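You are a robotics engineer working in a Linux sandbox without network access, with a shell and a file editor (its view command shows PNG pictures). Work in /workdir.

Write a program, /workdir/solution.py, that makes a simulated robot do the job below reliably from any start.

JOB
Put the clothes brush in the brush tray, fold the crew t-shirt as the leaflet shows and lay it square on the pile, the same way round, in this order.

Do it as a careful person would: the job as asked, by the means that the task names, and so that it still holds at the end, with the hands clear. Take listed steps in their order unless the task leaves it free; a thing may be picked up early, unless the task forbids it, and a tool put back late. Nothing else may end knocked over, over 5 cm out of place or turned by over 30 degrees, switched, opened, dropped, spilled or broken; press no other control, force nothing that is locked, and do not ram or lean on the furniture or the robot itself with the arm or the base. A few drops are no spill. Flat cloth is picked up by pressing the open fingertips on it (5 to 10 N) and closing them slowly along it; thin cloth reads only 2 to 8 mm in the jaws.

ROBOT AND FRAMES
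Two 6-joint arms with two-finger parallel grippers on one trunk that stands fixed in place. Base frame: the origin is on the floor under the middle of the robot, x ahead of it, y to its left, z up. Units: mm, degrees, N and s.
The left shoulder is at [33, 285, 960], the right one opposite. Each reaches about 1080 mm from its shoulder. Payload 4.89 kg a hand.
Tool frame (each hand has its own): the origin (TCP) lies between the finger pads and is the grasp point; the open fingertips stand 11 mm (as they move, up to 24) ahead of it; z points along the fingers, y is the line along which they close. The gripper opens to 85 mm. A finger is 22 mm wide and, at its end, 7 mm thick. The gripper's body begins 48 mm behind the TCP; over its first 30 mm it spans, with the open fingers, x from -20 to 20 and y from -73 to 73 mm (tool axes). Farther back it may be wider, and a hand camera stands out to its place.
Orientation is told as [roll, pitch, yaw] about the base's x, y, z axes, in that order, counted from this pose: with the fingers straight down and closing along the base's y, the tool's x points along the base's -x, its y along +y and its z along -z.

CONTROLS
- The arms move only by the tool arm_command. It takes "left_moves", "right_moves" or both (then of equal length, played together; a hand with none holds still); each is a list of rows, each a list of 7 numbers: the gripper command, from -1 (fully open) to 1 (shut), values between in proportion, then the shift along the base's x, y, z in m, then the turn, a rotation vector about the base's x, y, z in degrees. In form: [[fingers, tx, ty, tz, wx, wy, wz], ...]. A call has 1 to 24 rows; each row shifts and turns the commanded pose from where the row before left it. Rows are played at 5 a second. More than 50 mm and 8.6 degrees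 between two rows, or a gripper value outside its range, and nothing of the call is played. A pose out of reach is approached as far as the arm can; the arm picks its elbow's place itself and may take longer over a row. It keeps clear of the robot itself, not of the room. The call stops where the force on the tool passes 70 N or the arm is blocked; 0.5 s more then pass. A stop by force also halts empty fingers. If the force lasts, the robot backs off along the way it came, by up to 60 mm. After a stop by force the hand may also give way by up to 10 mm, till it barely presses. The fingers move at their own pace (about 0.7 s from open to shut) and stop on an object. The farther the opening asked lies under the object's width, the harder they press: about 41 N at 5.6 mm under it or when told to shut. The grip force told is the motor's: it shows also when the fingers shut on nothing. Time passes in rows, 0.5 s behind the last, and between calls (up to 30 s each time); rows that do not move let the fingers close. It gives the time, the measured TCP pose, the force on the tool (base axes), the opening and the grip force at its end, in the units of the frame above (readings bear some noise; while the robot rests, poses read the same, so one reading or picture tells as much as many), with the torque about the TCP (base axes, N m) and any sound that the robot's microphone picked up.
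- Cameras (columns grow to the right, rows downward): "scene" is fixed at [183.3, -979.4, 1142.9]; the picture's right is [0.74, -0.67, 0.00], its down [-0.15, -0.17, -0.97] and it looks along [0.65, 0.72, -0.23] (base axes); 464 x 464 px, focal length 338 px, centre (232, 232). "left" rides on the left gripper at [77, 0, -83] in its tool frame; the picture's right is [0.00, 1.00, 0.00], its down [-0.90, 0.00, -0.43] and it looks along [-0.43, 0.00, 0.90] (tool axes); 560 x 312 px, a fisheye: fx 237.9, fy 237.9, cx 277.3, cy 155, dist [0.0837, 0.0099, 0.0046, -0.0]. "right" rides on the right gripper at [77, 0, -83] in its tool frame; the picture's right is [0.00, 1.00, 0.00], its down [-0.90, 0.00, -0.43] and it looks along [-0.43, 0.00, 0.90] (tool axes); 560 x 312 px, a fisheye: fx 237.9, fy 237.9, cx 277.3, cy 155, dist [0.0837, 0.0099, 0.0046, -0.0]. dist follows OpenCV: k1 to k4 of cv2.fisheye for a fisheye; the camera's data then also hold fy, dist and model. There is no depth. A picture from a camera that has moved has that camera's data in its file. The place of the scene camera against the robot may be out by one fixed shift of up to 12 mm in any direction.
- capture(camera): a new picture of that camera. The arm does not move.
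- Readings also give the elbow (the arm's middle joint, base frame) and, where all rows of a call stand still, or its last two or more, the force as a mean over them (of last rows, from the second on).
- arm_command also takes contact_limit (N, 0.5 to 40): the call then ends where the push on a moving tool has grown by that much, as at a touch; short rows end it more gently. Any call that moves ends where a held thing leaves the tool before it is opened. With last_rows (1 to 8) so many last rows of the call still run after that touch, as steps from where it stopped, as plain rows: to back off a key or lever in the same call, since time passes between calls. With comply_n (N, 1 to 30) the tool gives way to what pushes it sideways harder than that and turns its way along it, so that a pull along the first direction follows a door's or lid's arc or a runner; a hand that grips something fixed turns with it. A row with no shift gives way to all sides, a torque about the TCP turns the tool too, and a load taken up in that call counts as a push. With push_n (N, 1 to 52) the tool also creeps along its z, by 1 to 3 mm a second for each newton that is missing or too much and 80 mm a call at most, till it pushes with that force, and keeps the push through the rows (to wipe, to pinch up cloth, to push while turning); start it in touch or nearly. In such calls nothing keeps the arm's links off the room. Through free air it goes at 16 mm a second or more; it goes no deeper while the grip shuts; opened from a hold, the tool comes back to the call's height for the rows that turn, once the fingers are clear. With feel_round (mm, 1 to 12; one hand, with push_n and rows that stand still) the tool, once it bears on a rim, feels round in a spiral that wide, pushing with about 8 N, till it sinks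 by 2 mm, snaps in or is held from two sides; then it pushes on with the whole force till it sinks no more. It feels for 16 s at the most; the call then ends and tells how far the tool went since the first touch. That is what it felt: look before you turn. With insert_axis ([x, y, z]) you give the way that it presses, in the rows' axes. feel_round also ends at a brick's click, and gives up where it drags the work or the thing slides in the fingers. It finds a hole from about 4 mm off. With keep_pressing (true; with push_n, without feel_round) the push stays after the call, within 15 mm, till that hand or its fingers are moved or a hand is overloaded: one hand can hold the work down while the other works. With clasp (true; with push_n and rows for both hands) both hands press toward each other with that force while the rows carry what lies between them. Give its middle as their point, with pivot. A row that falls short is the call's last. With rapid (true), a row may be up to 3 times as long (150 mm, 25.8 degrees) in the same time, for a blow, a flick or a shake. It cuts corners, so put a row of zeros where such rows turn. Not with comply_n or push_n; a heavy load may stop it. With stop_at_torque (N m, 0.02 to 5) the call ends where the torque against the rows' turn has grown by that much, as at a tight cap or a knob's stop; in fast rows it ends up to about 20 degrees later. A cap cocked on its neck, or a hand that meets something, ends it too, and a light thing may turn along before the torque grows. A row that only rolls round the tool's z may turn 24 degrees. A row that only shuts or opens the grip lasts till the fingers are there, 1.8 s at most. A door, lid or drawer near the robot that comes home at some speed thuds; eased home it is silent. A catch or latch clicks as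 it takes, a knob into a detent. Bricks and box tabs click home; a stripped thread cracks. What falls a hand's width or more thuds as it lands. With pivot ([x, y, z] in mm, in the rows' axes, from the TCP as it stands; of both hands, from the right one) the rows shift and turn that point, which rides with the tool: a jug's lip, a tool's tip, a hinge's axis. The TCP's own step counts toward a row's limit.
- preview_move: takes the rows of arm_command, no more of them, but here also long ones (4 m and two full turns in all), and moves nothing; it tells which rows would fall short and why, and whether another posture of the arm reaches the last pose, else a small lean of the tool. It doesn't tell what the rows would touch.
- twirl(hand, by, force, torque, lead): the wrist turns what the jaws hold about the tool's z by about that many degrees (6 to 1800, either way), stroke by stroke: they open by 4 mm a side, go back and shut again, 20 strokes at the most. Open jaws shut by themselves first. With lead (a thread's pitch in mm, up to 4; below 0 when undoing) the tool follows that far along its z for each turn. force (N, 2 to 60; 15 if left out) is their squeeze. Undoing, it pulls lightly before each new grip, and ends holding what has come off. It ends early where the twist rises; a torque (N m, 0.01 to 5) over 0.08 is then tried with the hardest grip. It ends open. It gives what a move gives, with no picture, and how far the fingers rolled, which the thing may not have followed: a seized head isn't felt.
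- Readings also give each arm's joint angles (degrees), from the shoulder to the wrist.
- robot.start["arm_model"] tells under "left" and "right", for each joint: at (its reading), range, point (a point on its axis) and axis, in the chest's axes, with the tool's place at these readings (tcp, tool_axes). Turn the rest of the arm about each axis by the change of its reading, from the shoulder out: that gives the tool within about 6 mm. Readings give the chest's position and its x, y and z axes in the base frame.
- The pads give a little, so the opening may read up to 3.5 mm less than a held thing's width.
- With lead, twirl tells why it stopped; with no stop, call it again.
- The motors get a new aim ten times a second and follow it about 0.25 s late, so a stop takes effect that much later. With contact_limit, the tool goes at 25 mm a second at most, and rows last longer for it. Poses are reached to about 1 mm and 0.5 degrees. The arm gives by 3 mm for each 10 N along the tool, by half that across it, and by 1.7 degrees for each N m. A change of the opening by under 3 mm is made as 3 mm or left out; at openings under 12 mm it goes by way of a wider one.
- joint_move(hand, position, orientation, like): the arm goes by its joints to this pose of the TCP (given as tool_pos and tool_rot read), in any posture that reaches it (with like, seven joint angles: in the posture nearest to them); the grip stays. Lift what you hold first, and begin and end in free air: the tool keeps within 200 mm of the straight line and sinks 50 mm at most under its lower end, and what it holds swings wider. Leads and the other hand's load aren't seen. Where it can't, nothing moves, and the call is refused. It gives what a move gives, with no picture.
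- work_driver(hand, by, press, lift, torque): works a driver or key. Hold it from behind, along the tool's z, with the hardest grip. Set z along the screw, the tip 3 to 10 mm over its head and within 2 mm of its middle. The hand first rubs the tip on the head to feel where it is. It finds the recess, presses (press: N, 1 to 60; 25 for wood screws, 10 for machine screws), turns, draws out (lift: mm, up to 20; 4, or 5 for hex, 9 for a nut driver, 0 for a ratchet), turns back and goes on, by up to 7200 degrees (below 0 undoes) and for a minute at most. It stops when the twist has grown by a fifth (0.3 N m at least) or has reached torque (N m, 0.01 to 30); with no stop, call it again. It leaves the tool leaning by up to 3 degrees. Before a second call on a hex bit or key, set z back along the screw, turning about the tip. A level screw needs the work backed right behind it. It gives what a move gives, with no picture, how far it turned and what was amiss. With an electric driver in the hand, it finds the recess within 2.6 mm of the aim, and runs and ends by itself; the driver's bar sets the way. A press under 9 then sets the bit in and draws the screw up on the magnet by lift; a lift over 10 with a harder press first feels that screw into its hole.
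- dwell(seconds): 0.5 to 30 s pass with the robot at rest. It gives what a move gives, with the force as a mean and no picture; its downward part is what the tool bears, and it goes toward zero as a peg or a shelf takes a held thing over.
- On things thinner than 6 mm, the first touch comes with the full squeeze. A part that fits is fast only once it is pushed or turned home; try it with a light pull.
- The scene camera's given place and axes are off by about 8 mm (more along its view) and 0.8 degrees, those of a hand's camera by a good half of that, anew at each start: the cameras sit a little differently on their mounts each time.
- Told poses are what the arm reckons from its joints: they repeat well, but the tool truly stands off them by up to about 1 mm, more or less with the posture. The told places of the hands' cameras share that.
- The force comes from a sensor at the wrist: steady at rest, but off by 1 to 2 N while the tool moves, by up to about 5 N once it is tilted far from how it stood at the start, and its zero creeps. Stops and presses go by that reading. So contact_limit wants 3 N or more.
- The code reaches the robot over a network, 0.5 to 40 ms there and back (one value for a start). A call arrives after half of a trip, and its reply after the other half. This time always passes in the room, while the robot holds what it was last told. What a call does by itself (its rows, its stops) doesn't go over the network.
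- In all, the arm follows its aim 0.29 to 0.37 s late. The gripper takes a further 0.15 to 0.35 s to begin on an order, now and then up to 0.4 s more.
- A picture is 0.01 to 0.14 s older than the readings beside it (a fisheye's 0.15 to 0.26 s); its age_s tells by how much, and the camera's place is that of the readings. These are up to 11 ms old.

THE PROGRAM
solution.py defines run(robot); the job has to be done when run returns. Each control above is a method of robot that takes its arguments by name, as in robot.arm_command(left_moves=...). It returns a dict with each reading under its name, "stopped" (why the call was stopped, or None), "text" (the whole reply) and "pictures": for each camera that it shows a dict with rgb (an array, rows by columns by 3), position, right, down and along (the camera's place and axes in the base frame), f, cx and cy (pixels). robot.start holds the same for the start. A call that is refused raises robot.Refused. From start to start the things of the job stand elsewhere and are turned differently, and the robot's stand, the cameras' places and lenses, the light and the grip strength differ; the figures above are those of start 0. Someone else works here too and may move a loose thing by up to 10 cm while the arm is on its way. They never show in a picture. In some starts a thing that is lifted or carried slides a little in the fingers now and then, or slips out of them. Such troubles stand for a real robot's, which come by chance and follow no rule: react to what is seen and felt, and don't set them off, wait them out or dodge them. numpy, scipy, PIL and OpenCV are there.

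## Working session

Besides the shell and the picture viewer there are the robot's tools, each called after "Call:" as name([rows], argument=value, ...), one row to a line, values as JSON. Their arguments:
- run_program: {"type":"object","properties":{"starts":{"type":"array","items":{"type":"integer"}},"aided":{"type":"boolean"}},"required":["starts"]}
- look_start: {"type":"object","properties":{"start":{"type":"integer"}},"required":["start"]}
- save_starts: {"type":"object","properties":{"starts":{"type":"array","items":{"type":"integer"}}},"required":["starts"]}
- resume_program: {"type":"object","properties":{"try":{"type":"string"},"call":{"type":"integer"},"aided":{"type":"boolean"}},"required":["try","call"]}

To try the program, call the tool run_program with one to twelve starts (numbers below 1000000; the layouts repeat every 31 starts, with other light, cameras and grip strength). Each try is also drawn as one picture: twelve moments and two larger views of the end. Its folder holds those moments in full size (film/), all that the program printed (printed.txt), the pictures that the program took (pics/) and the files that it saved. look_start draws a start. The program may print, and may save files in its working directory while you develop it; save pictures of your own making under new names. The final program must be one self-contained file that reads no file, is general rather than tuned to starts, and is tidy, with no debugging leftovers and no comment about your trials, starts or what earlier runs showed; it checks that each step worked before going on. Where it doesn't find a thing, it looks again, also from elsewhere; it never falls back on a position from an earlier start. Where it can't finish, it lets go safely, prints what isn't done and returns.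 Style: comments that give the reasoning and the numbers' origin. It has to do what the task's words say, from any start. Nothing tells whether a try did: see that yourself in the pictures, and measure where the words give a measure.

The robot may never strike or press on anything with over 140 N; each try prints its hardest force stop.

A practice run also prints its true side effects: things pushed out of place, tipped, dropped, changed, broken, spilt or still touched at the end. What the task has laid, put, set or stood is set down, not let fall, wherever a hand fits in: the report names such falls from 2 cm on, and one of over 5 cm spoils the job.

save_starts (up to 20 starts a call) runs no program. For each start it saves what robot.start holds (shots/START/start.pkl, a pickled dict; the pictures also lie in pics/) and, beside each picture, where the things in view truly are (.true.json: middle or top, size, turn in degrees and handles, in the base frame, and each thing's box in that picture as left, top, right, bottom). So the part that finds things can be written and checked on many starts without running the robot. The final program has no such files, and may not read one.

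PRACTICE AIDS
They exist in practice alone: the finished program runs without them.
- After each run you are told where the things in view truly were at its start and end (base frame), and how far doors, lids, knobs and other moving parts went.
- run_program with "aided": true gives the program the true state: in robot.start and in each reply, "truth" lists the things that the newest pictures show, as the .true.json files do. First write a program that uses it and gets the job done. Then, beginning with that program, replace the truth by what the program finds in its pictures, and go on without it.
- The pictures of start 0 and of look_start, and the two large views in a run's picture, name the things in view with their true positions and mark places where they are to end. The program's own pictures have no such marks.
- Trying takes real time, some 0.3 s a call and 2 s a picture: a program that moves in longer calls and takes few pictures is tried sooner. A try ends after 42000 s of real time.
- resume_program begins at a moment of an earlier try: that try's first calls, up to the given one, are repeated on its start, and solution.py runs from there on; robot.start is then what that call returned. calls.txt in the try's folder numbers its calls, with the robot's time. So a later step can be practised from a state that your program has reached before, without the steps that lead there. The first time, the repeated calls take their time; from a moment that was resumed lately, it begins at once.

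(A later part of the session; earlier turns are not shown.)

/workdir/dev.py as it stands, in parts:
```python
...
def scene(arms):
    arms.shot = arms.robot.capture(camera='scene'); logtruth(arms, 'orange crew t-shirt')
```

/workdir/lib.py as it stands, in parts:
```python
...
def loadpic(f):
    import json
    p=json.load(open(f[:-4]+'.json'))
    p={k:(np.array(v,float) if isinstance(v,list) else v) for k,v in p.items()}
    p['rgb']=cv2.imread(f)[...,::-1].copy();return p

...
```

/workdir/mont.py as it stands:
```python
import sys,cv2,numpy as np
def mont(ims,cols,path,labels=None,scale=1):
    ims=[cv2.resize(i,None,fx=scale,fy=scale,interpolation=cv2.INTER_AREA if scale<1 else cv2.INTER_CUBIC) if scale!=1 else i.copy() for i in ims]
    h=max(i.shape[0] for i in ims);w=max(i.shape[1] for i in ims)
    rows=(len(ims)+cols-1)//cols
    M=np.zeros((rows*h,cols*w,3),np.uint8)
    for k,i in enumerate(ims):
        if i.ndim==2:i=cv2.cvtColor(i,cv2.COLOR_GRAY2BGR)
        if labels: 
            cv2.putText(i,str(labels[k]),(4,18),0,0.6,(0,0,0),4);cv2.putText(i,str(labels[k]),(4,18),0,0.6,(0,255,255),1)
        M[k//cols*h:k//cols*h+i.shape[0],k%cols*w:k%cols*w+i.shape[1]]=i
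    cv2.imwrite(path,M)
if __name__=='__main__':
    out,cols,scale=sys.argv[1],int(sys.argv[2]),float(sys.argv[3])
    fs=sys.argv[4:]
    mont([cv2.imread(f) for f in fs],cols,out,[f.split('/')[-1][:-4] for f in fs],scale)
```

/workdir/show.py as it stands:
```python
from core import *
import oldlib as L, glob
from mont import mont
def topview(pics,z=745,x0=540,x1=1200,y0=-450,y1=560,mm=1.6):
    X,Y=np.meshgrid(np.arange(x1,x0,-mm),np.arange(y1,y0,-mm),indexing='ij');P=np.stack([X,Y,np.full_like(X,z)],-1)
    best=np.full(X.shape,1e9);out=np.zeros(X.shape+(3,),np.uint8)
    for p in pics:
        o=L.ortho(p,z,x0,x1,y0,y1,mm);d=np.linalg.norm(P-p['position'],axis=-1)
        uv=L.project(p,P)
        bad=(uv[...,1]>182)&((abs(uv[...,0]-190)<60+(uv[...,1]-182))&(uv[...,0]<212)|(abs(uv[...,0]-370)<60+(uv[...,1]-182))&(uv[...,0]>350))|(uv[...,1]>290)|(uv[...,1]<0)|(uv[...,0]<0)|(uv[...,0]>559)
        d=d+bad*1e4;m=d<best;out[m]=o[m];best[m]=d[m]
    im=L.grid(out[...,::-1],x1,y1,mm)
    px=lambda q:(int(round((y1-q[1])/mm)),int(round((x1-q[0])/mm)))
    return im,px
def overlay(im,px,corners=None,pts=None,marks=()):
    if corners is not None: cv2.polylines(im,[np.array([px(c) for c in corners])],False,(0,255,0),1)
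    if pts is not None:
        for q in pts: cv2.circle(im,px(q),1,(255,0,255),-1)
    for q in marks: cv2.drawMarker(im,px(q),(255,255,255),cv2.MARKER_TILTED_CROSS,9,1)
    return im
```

View /workdir/v/a.png

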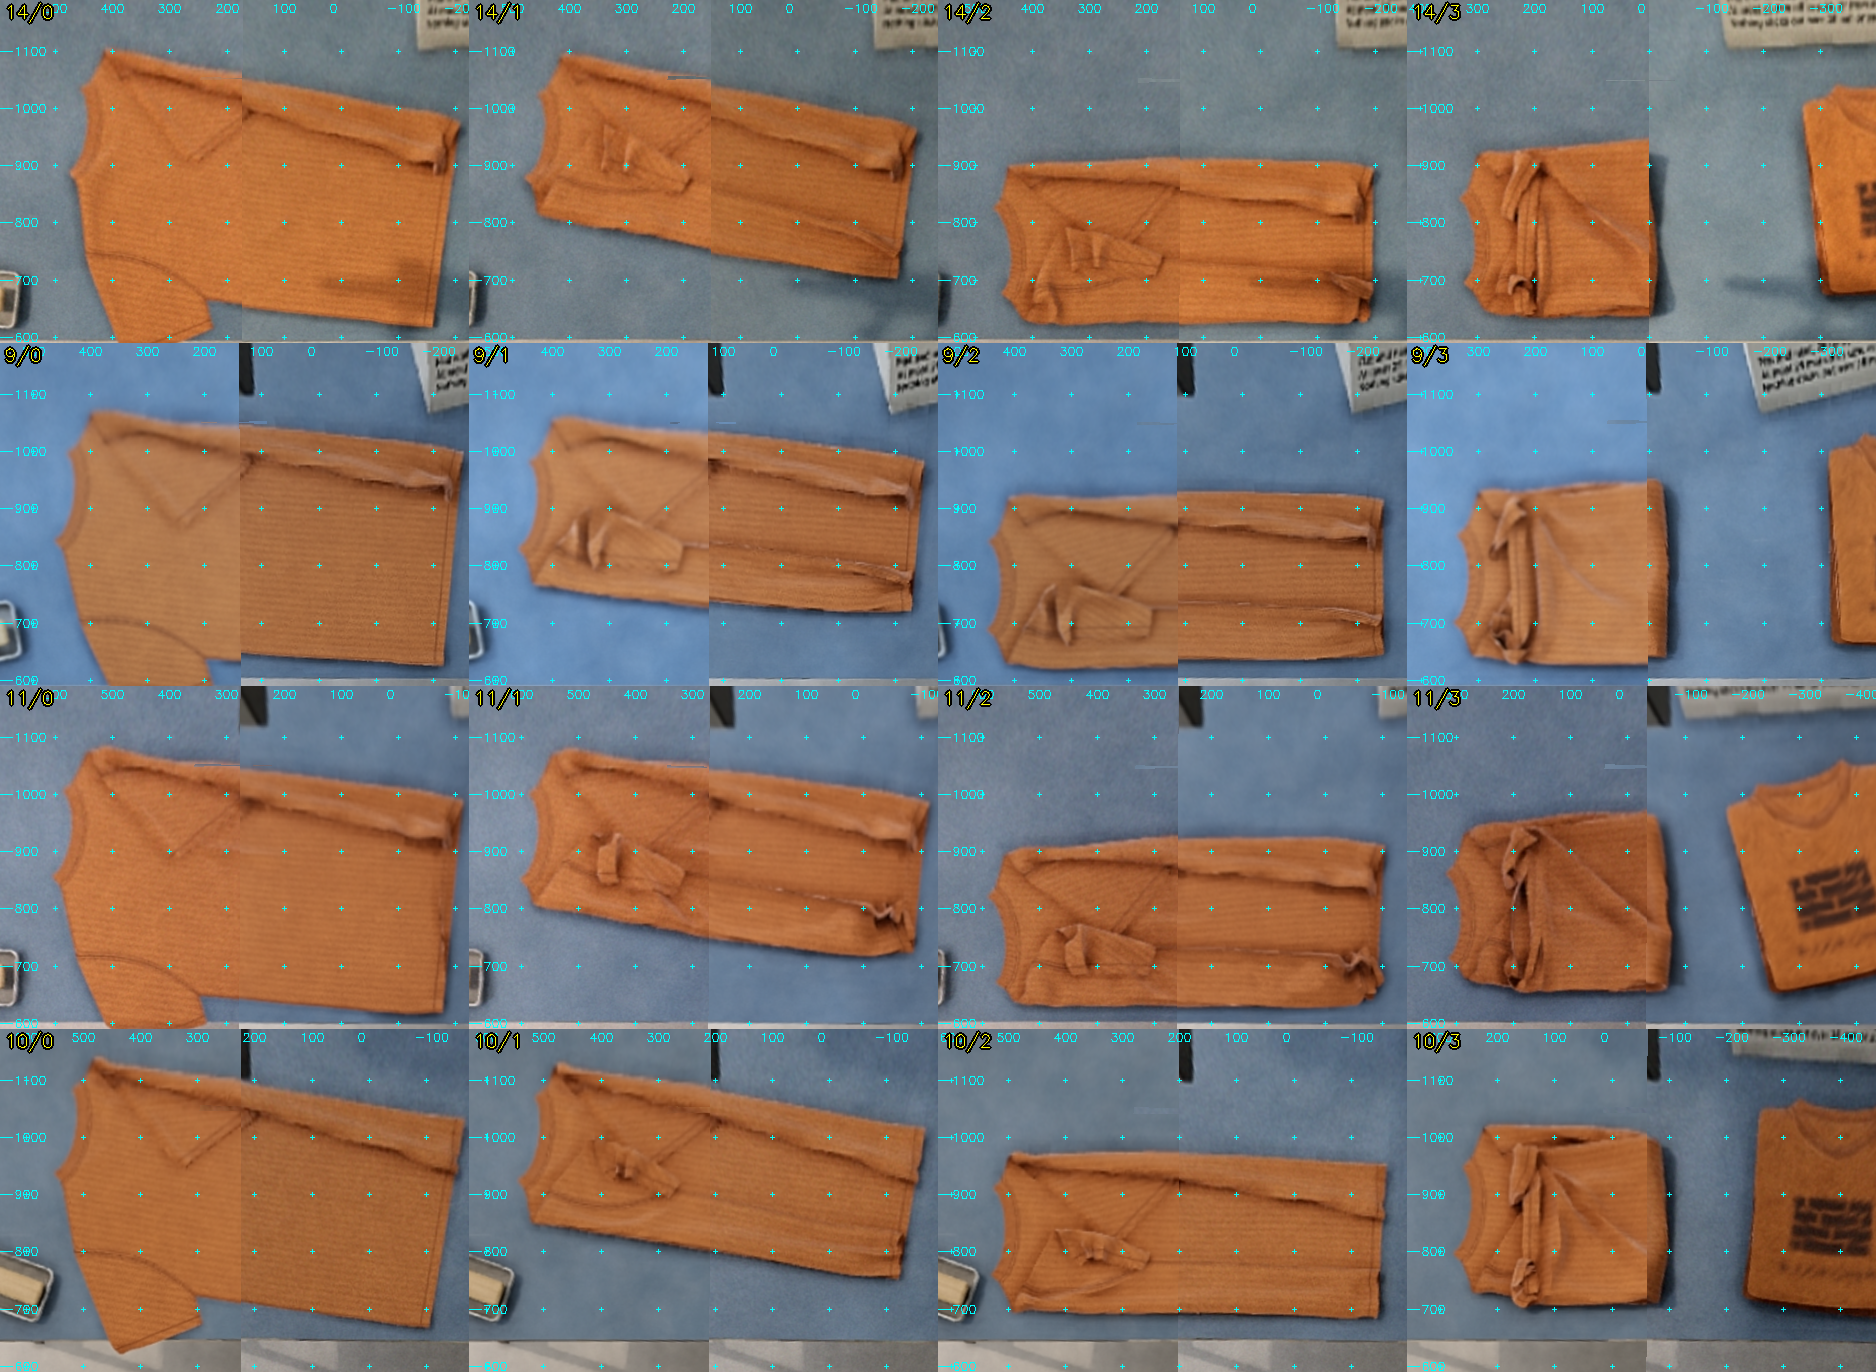

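View /workdir/v/b.png

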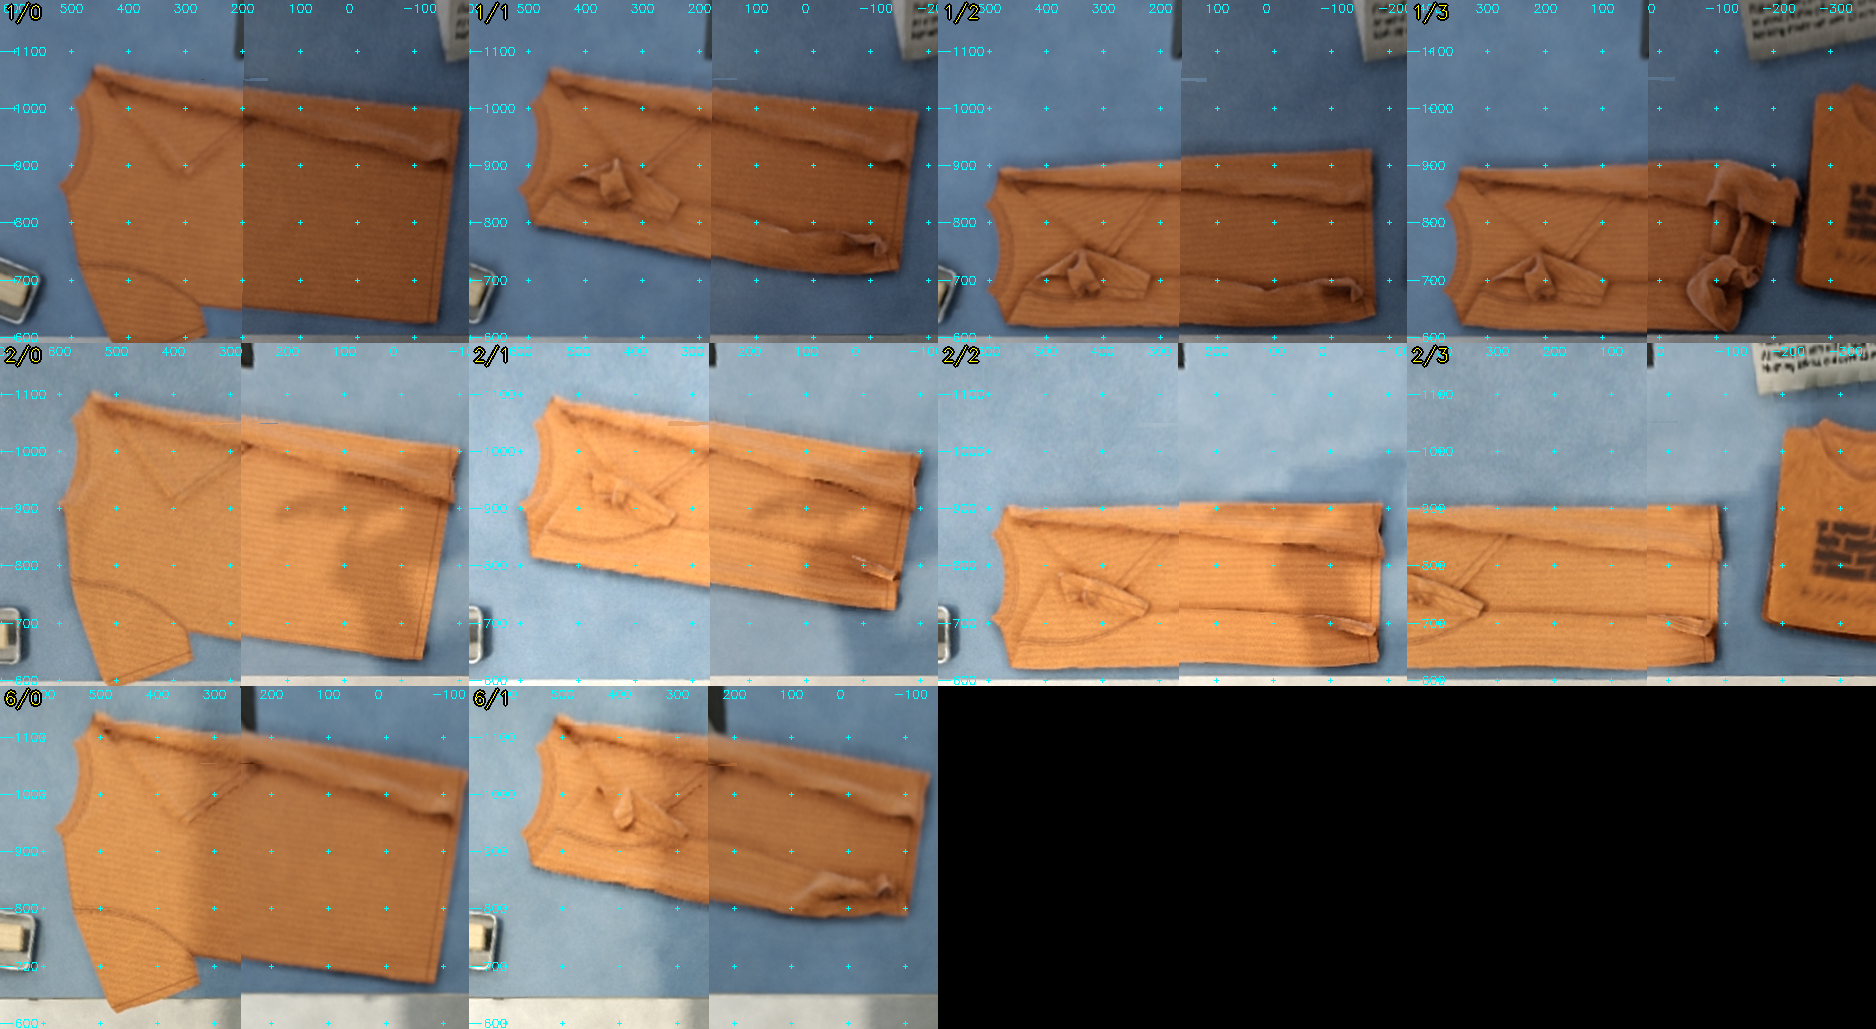

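```bash
cd /workdir; r=runs/012_start14/pics; python3 mont.py v/a.png 4 1 $r/152_scene.png $r/154_scene.png $r/156_scene.png $r/160_scene.png $r/166_scene.png $r/174_scene.png $r/178_scene.png $r/181_scene.png $r/185_scene.png $r/191_scene.png $r/204_scene.png $r/215_scene.png; python3 mont.py v/b.png 3 1 $r/150_left.png $r/151_right.png $r/158_left.png $r/159_right.png $r/172_left.png $r/173_right.png $r/176_left.png $r/177_right.png $r/183_left.png $r/184_right.png $r/189_left.png $r/190_right.png; grep "truth.*orange" runs/012_start14/log.txt | grep -o "'top_z': [0-9.]*" | tr '\n' ' '
```

```text
'top_z': 817.0 'top_z': 1215.0 'top_z': 1216.0 'top_z': 809.0 'top_z': 787.0 'top_z': 789.0 'top_z': 773.0 'top_z': 773.0 'top_z': 776.0 'top_z': 773.0 'top_z': 777.0 'top_z': 777.0 'top_z': 772.0 'top_z': 782.0 'top_z': 835.0 'top_z': 962.0 'top_z': 793.0 'top_z': 792.0 'top_z': 795.0 'top_z': 1149.0 'top_z': 1150.0 'top_z': 824.0 'top_z': 818.0 'top_z': 825.0 'top_z': 825.0 'top_z': 825.0 'top_z': 827.0 
```

View /workdir/v/a.png

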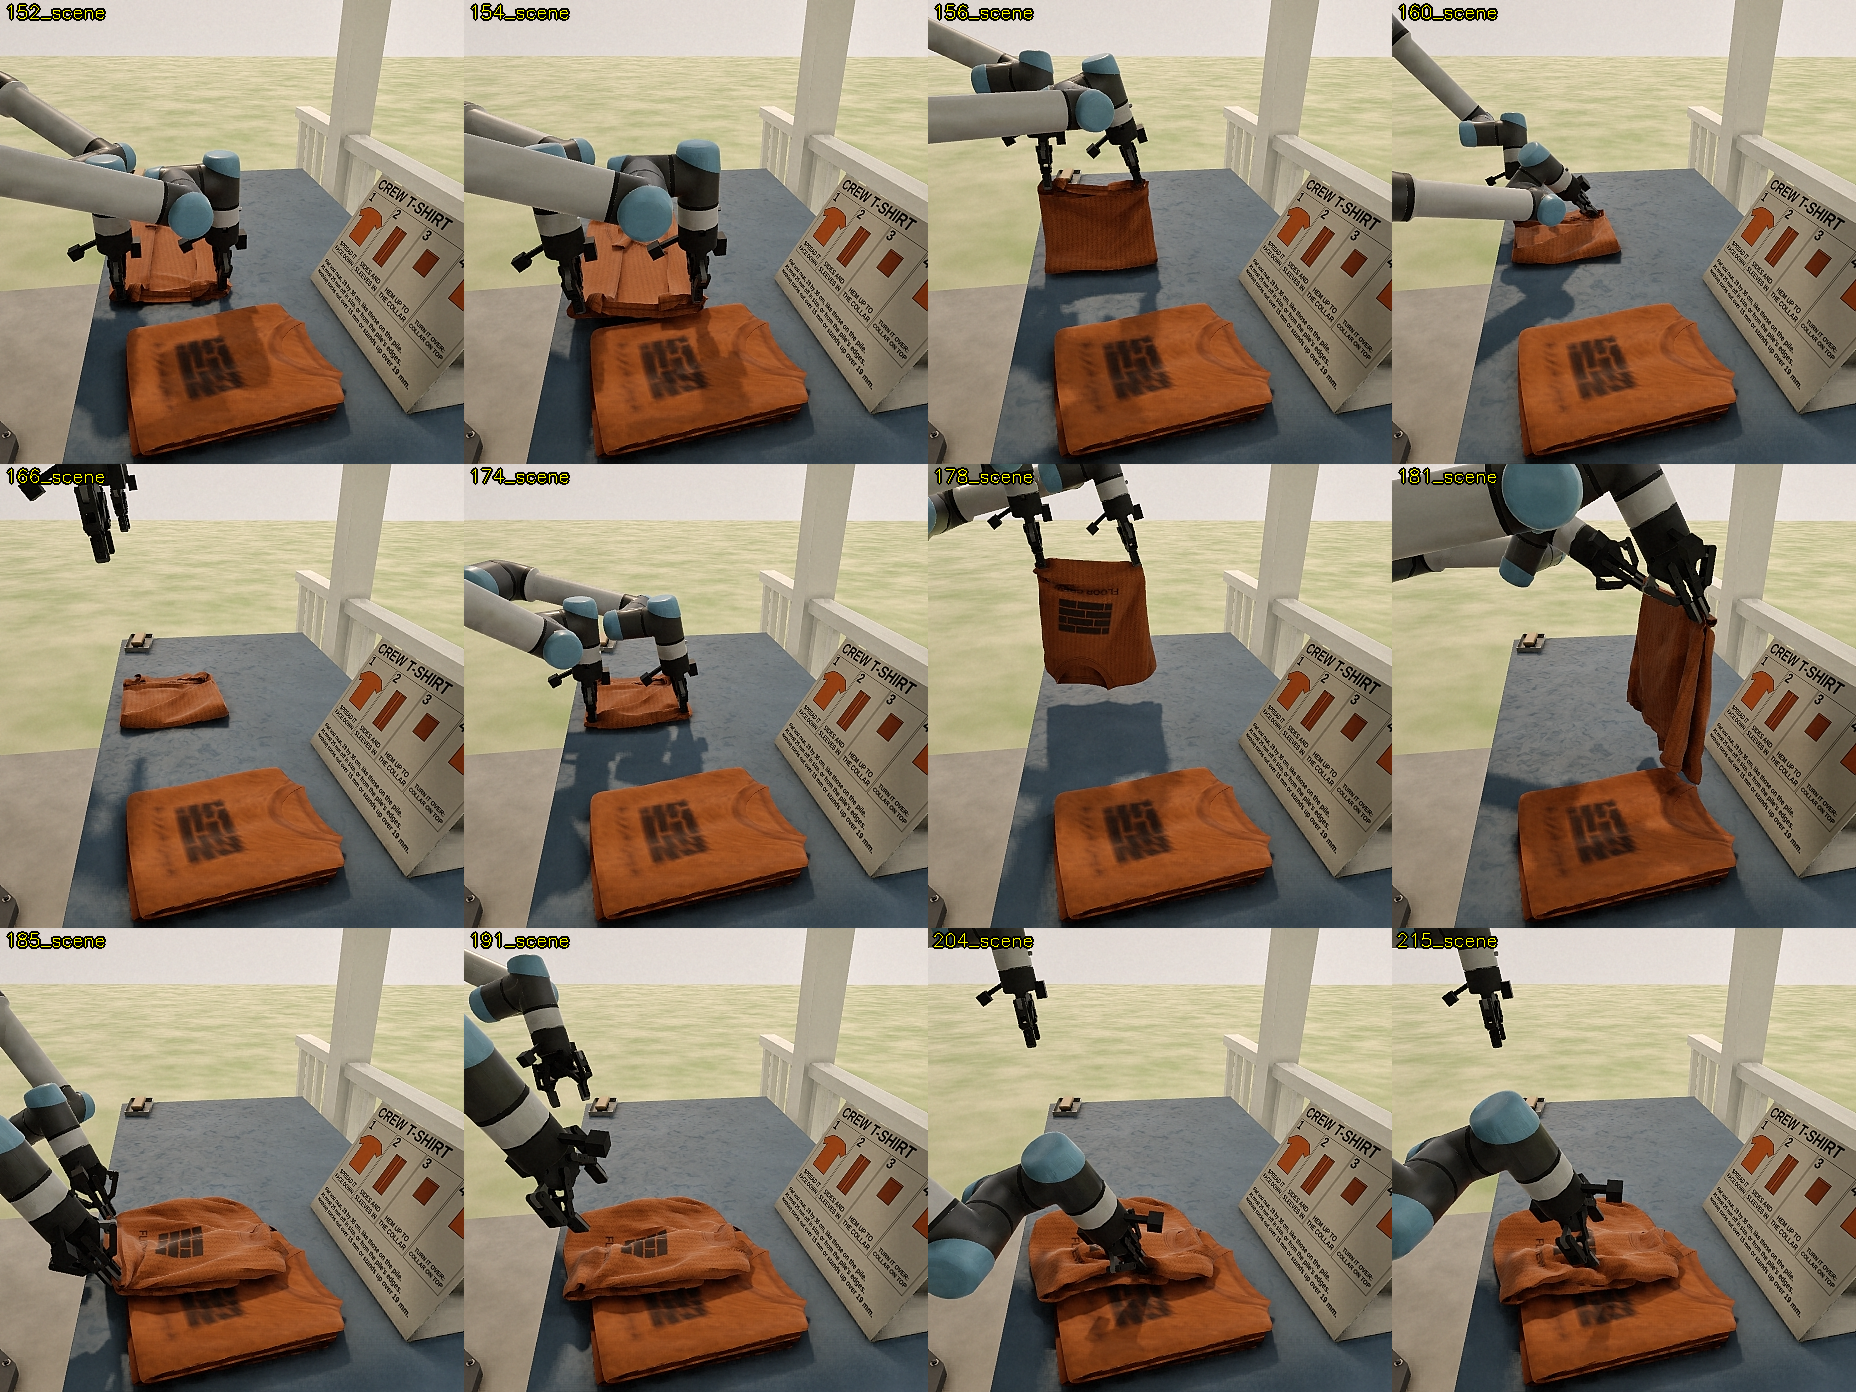

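View /workdir/v/b.png

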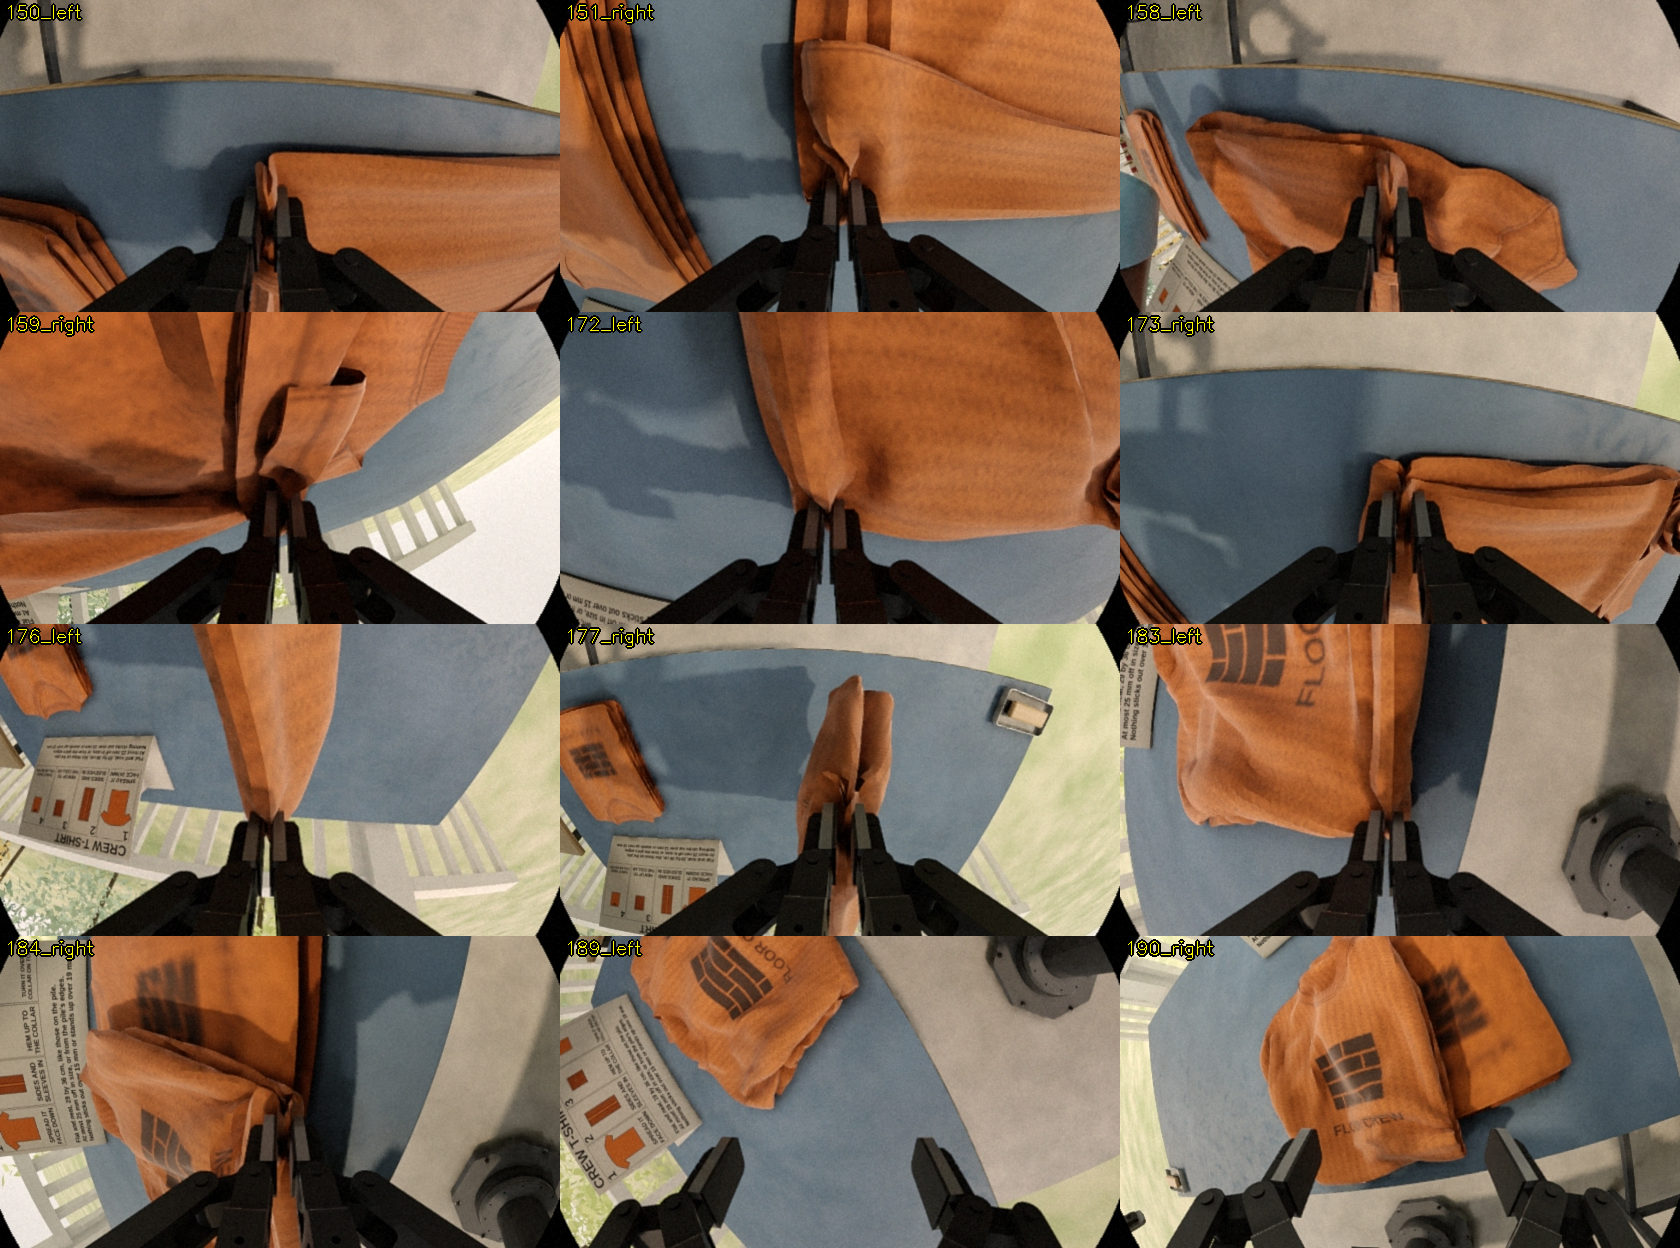

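```bash
cd /workdir; cat > last.py <<'E'
import sys,glob
from mont import mont
import cv2
run,out,n=sys.argv[1],sys.argv[2],int(sys.argv[3]);ims=[];lab=[]
for s in sys.argv[4:]:
    fs=sorted(glob.glob(f'runs/{run}_start{s}/pics/*scene.png'))[-n:]
    ims+=[cv2.imread(f)[110:,20:420] for f in fs];lab+=[s+':'+f[-13:-10] for f in fs]
mont(ims,n,out,lab,min(1,4.7/n))
E
python3 last.py 012 v/a.png 7 2 11 9; python3 - <<'E'
from show import *
r='runs/012_start14/pics/'
ims=[topview([L.loadpic(r+f)],785,590,1100,-620,-20,1)[0] for f in ('189_left.png','190_right.png','214_right.png')]
mont(ims,3,'v/b.png')
E
grep -A12 "== turn_over" runs/012_start14/log.txt | grep -c truth; grep "truth.*orange" runs/012_start14/log.txt | tail -8 | head -4 | cut -c40-420
```

```text
4
, 'centre': [780.0, 173.0, 978.0], 'corners': [[940.0, 150.0, 819.0], [934.0, 221.0, 868.0], [643.0, 244.0, 897.0], [634.0, 144.0, 1119.0]], 'top_z': 1149.0, 'own_corners': [[933.0, 194.0, 828.0], [670.0, 192.0, 855.0], [730.0, 183.0, 899.0], [867.0, 177.0, 834.0]], 'lies_open': 0.09, 'neck': [743.0, 170.0, 786.0]}
, 'centre': [991.0, -252.0, 980.0], 'corners': [[946.0, -404.0, 893.0], [1018.0, -401.0, 851.0], [1031.0, -88.0, 852.0], [946.0, -90.0, 860.0]], 'top_z': 1150.0, 'own_corners': [[978.0, -91.0, 834.0], [983.0, -371.0, 845.0], [991.0, -313.0, 887.0], [983.0, -171.0, 844.0]], 'lies_open': 0.09, 'neck': [1005.0, -272.0, 791.0]}
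, 'centre': [793.0, -283.0, 778.0], 'corners': [[671.0, -434.0, 813.0], [969.0, -423.0, 791.0], [933.0, -106.0, 747.0], [641.0, -158.0, 762.0]], 'top_z': 824.0, 'own_corners': [[849.0, -93.0, 751.0], [915.0, -395.0, 789.0], [877.0, -336.0, 787.0], [888.0, -185.0, 743.0]], 'lies_open': 0.31, 'neck': [969.0, -291.0, 781.0]}
, 'centre': [793.0, -284.0, 775.0], 'corners': [[645.0, -434.0, 790.0], [969.0, -423.0, 791.0], [934.0, -106.0, 747.0], [635.0, -166.0, 747.0]], 'top_z': 818.0, 'own_corners': [[849.0, -92.0, 751.0], [916.0, -395.0, 787.0], [878.0, -336.0, 787.0], [888.0, -185.0, 742.0]], 'lies_open': 0.32, 'neck': [970.0, -291.0, 781.0]}
```

View /workdir/v/a.png

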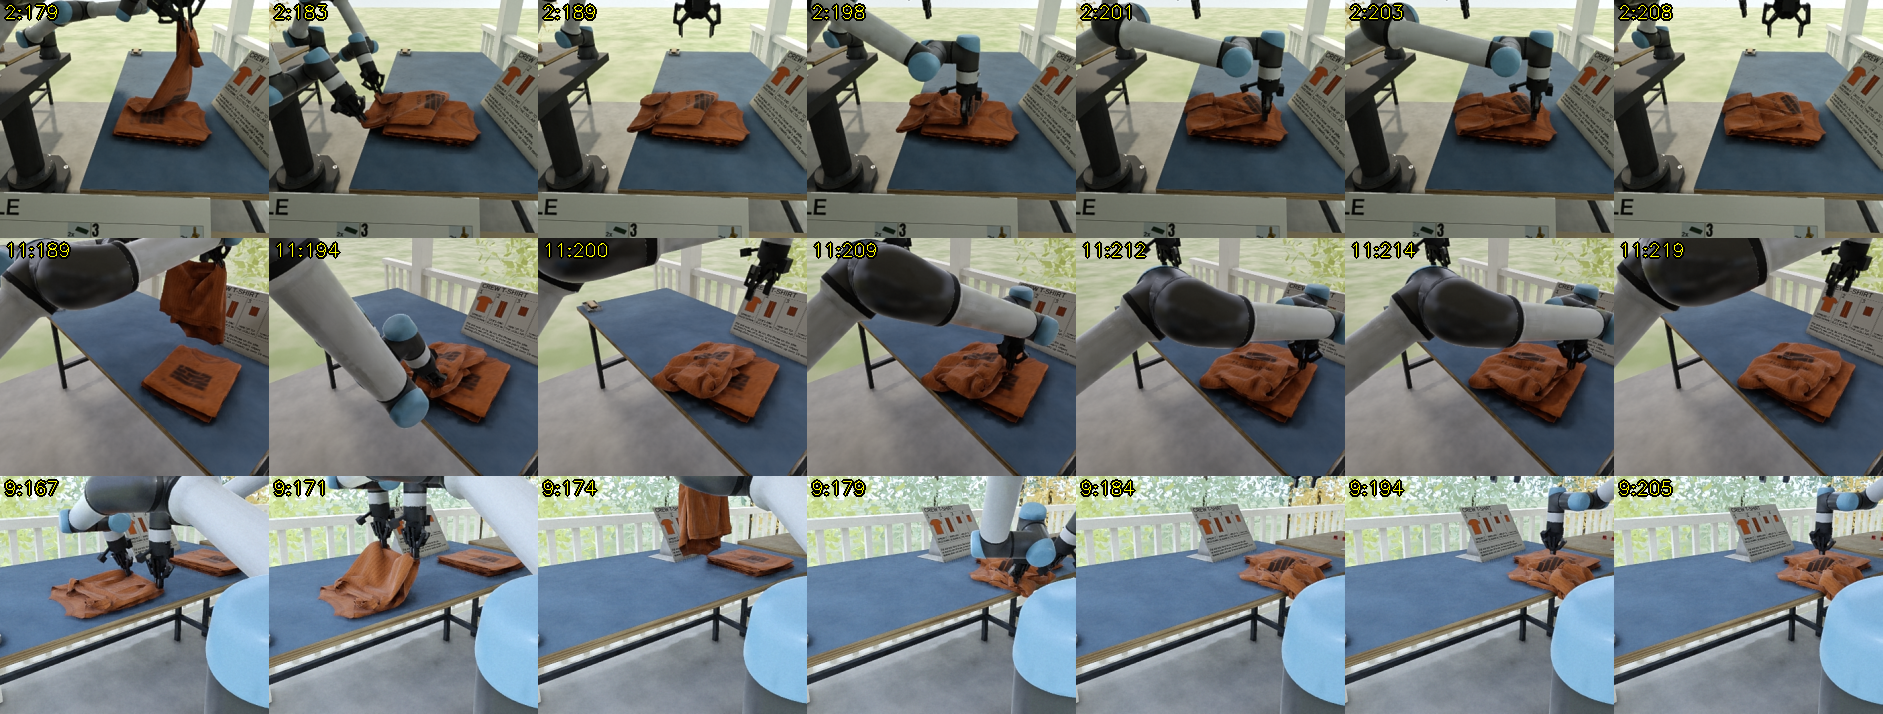

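View /workdir/v/b.png

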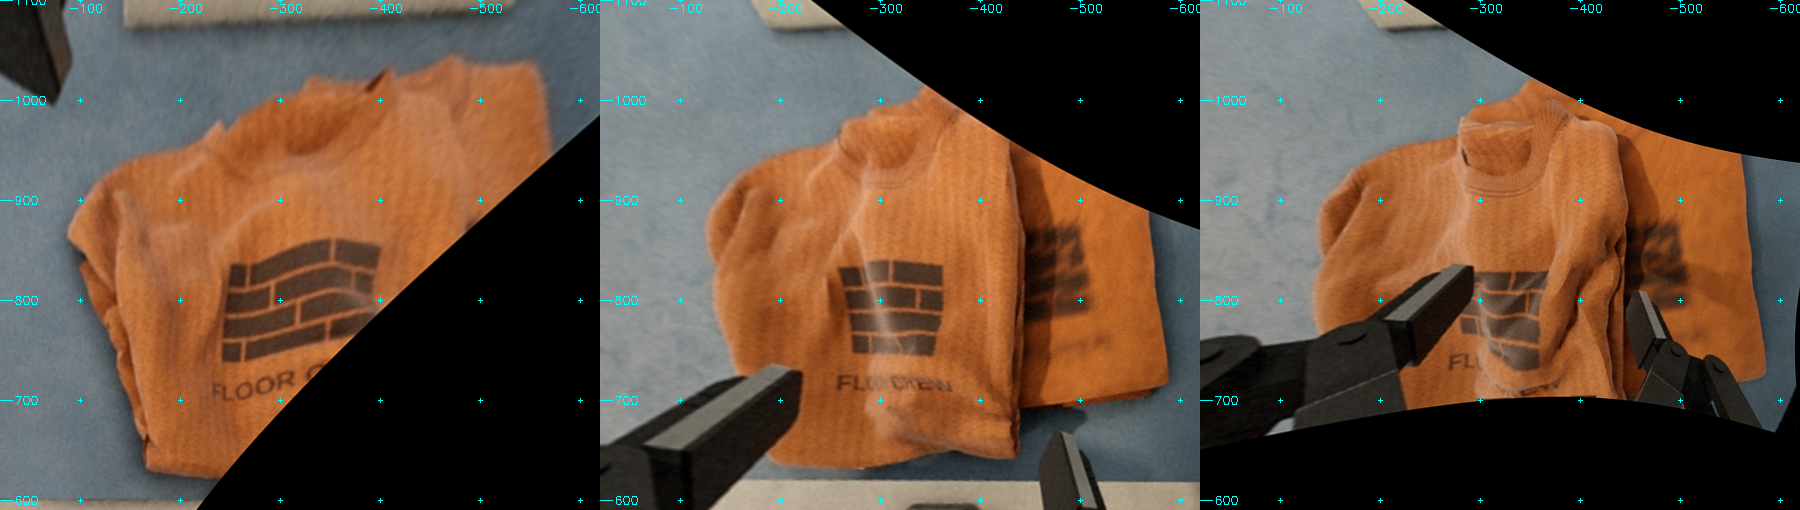

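```bash
cd /workdir
cat > solution.py <<'E'
import time
def run(robot):
    print('begin', time.time() % 10000); time.sleep(30); print('end', time.time() % 10000)
E
grep -v truth runs/012_start23/log.txt | cut -c1-200 | head -40
```

```text
{'rot': 140, 'g3': 'ii', 'g4': 'ii', 'g5': 'ii', 'g6': ('ii', 50), 'g7': ('i', 50), 'sep': 0}
mount [0.11, 0.03, 0.02, -1.26, -2.13, -1.22] [-0.25, 0.15, 0.1, 0.75, 1.88, 1.3] table 650.0 834.0
brush [ 871.6 -313.7  812. ] 13.240520477294922
brush grip t=21.5 real=89 l:[ 559.5  560.5 1080.4] F[0.0, 0.0, 0.0] gap 85.1/0.1 r:[ 874.5 -311.9  789.2] F[0.0, -0.9, -0.1] gap 42.0/30.5 
   !off right stopped in row 2 (right hand): the held thing left the tool; the commanded pose is now the [ 874.3 -312.2  840. ] [ 874.3 -311.8  840.5]
brush down t=25.5 real=104 l:[ 559.5  560.5 1080.4] F[-0.2, 0.0, -0.1] gap 85.1/0.1 r:[ 756.2 -117.9  779.4] F[-0.1, -1.0, 0.4] gap 0.0/20.6 
brush [ 869.8 -309.3  812. ] 14.03624439239502
brush grip t=43.5 real=166 l:[ 559.3  560.5 1080.6] F[-0.1, 0.0, 0.3] gap 85.1/0.0 r:[ 873.8 -307.7  789. ] F[-0.6, -0.5, 2.5] gap 42.0/30.5 
   !off right stopped in row 12 (right hand): the force on the tool changed by as much as was asked; the [ 756. -118.  735.] [ 756.2 -117.8  749.6]
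brush down t=50.3 real=191 l:[ 559.3  560.5 1080.6] F[-0.1, 0.1, 0.0] gap 85.1/0.1 r:[ 756.2 -117.8  749.6] F[-0.5, -0.9, 0.6] gap 41.7/30.7 stopped in row 12 (right hand): the force on the tool chang
brush [ 752.9 -123.3  775. ] 0.0
   !off left  [ 871.4 -482.3  943.7] [ 820.1 -327.5  914. ]
brush [ 752.8 -122.3  775. ] 0.0
   !off left  [ 880.5 -490.8  939.4] [ 820.  -315.3  909.4]
brush [ 752.8 -122.2  775. ] 0.0
   !off left  [ 876.9 -486.   941.6] [ 819.9 -317.2  910.3]
brush [ 752.7 -122.2  775. ] 0.0
   !off left  [ 873.4 -480.3  943.6] [ 821.8 -322.7  913. ]
brush [ 752.8 -122.7  775. ] -1.3019485473632812
   !off left  [ 868.1 -486.7  941.7] [ 817.9 -327.3  913.6]
Not done: the brush is not in the tray
```

Call:
resume_program(try="012_start23", call=2)

```text
start 23: the program ran to its end; ended at 3 s after 0 calls; force stops 0; side effects: none; picture: runs/013_start23/film.png
truly, at the start (base frame, mm): clothes brush middle [876.0, -315.0, 796.0], turned -75.0 degrees; crew tray top [746.0, 529.0, 744.0], turned -17.0 degrees; orange crew t-shirt middle [895.0, 215.0, 749.0], its own corners (two of the hem, then the upper outer ends) [[977.0, 114.0, 775.0], [822.0, 281.0, 765.0], [942.0, -100.0, 741.0], [883.0, 567.0, 741.0]], the middle of its top edge [1082.0, 258.0, 742.0], 50% lying open; brush tray middle [746.0, 529.0, 751.0], turned -17.0 degrees
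truly, at the end (base frame, mm): clothes brush middle [876.0, -315.0, 796.0], turned -75.0 degrees; crew tray top [746.0, 529.0, 744.0], turned -17.0 degrees; orange crew t-shirt middle [895.0, 215.0, 749.0], its own corners (two of the hem, then the upper outer ends) [[977.0, 114.0, 775.0], [822.0, 281.0, 765.0], [942.0, -100.0, 741.0], [883.0, 567.0, 741.0]], the middle of its top edge [1082.0, 258.0, 742.0], 50% lying open
begin 9666.411808013916
end 9696.412071943283
```

Call:
resume_program(try="012_start24", call=2)

```text
start 24: the program ran to its end; ended at 3 s after 0 calls; force stops 0; side effects: none; picture: runs/014_start24/film.png
truly, at the start (base frame, mm): clothes brush middle [855.0, -376.0, 796.0], turned -80.0 degrees; crew tray top [707.0, 481.0, 744.0], turned -3.0 degrees; orange crew t-shirt middle [845.0, 165.0, 749.0], its own corners (two of the hem, then the upper outer ends) [[927.0, 64.0, 775.0], [772.0, 231.0, 765.0], [892.0, -150.0, 741.0], [832.0, 517.0, 741.0]], the middle of its top edge [1032.0, 208.0, 742.0], 50% lying open; brush tray middle [707.0, 481.0, 751.0], turned -3.0 degrees; folded crew t-shirt middle [866.0, -388.0, 769.0], turned -91.0 degrees; folded crew t-shirt middle [871.0, -386.0, 749.0], turned -93.0 degrees
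truly, at the end (base frame, mm): clothes brush middle [855.0, -376.0, 796.0], turned -80.0 degrees; crew tray top [707.0, 481.0, 744.0], turned -3.0 degrees; orange crew t-shirt middle [845.0, 165.0, 749.0], its own corners (two of the hem, then the upper outer ends) [[927.0, 64.0, 775.0], [772.0, 231.0, 765.0], [892.0, -150.0, 741.0], [832.0, 517.0, 741.0]], the middle of its top edge [1032.0, 208.0, 742.0], 50% lying open
begin 9764.064935684204
end 9794.065169811249
```

```bash
cd /workdir; ls runs/012_start23/pics/*.png | xargs -n1 basename | tr '\n' ' ' | cut -c200-520; r=runs/012_start23/pics; f=$(ls $r/*left.png | sed -n '9,11p'); python3 mont.py v/a.png 3 1 $f; python3 - <<'E'
import pickle,json
s=pickle.load(open('/workdir/shots/0/start.pkl','rb'))
print(json.dumps(s['arm_model'])[:2500])
E
```

```text
png 033_right.png 036_right.png 050_left.png 051_right.png 056_left.png 058_left.png 062_left.png 063_right.png 069_left.png 071_left.png 075_left.png 076_right.png 082_left.png 084_left.png 088_left.png 089_right.png 094_left.png 096_left.png 100_left.png 101_right.png 106_left.png 108_left.png 
{"left": {"at": [11.27, 10.87, 0.0, 87.38, 98.31, 89.97, 11.24], "range": [[-170.0, 170.0], [-95.0, 112.0], [0.0, 0.0], [2.0, 164.0], [-66.0, 273.0], [-170.0, 170.0], [-175.0, 175.0]], "point": [[60.0, 420.0, 0.0], [33.0, 284.7, 0.0], [33.0, 284.7, 0.0], [137.3, 397.5, 417.4], [517.7, 321.6, 361.1], [492.9, 197.1, 361.1], [591.0, 177.4, 261.2]], "axis": [[0.0, 0.0, -1.0], [0.1955, 0.9807, 0.0], [0.0, 0.0, 0.0], [0.1955, 0.9807, 0.0], [-0.1955, -0.9807, 0.0], [0.9807, -0.1955, 0.0009], [-0.0007, 0.0007, 1.0]], "slides": [false, false, false, false, false, false, false], "tcp": [591.1, 177.3, 119.1], "tool_axes": [[-1.0, 0.0006, -0.0007], [0.0006, 1.0, -0.0007], [0.0007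, -0.0007, -1.0]]}, "right": {"at": [6.42, 4.96, 0.0, 95.94, 100.9, 90.03, 6.46], "range": [[-170.0, 170.0], [-95.0, 112.0], [0.0, 0.0], [2.0, 164.0], [-66.0, 273.0], [-170.0, 170.0], [-175.0, 175.0]], "point": [[60.0, -420.0, 0.0], [44.6, -282.9, 0.0], [44.6, -282.9, 0.0], [95.7, -408.9, 423.4], [478.2, -365.9, 349.3], [464.0, -239.7, 349.3], [563.4, -228.6, 249.3]], "axis": [[0.0, 0.0, 1.0], [-0.1118, 0.9937, 0.0], [0.0, 0.0, 0.0], [-0.1118, 0.9937, 0.0], [0.1118, -0.9937, 0.0], [-0.9937, -0.1118, 0.0], [0.0001, -0.0005, -1.0]], "slides": [false, false, false, false, false, false, false], "tcp": [563.4, -228.6, 107.2], "tool_axes": [[-1.0, 0.0007, -0.0001], [0.0007, 1.0, -0.0005], [0.0001, -0.0005, -1.0]]}}
```

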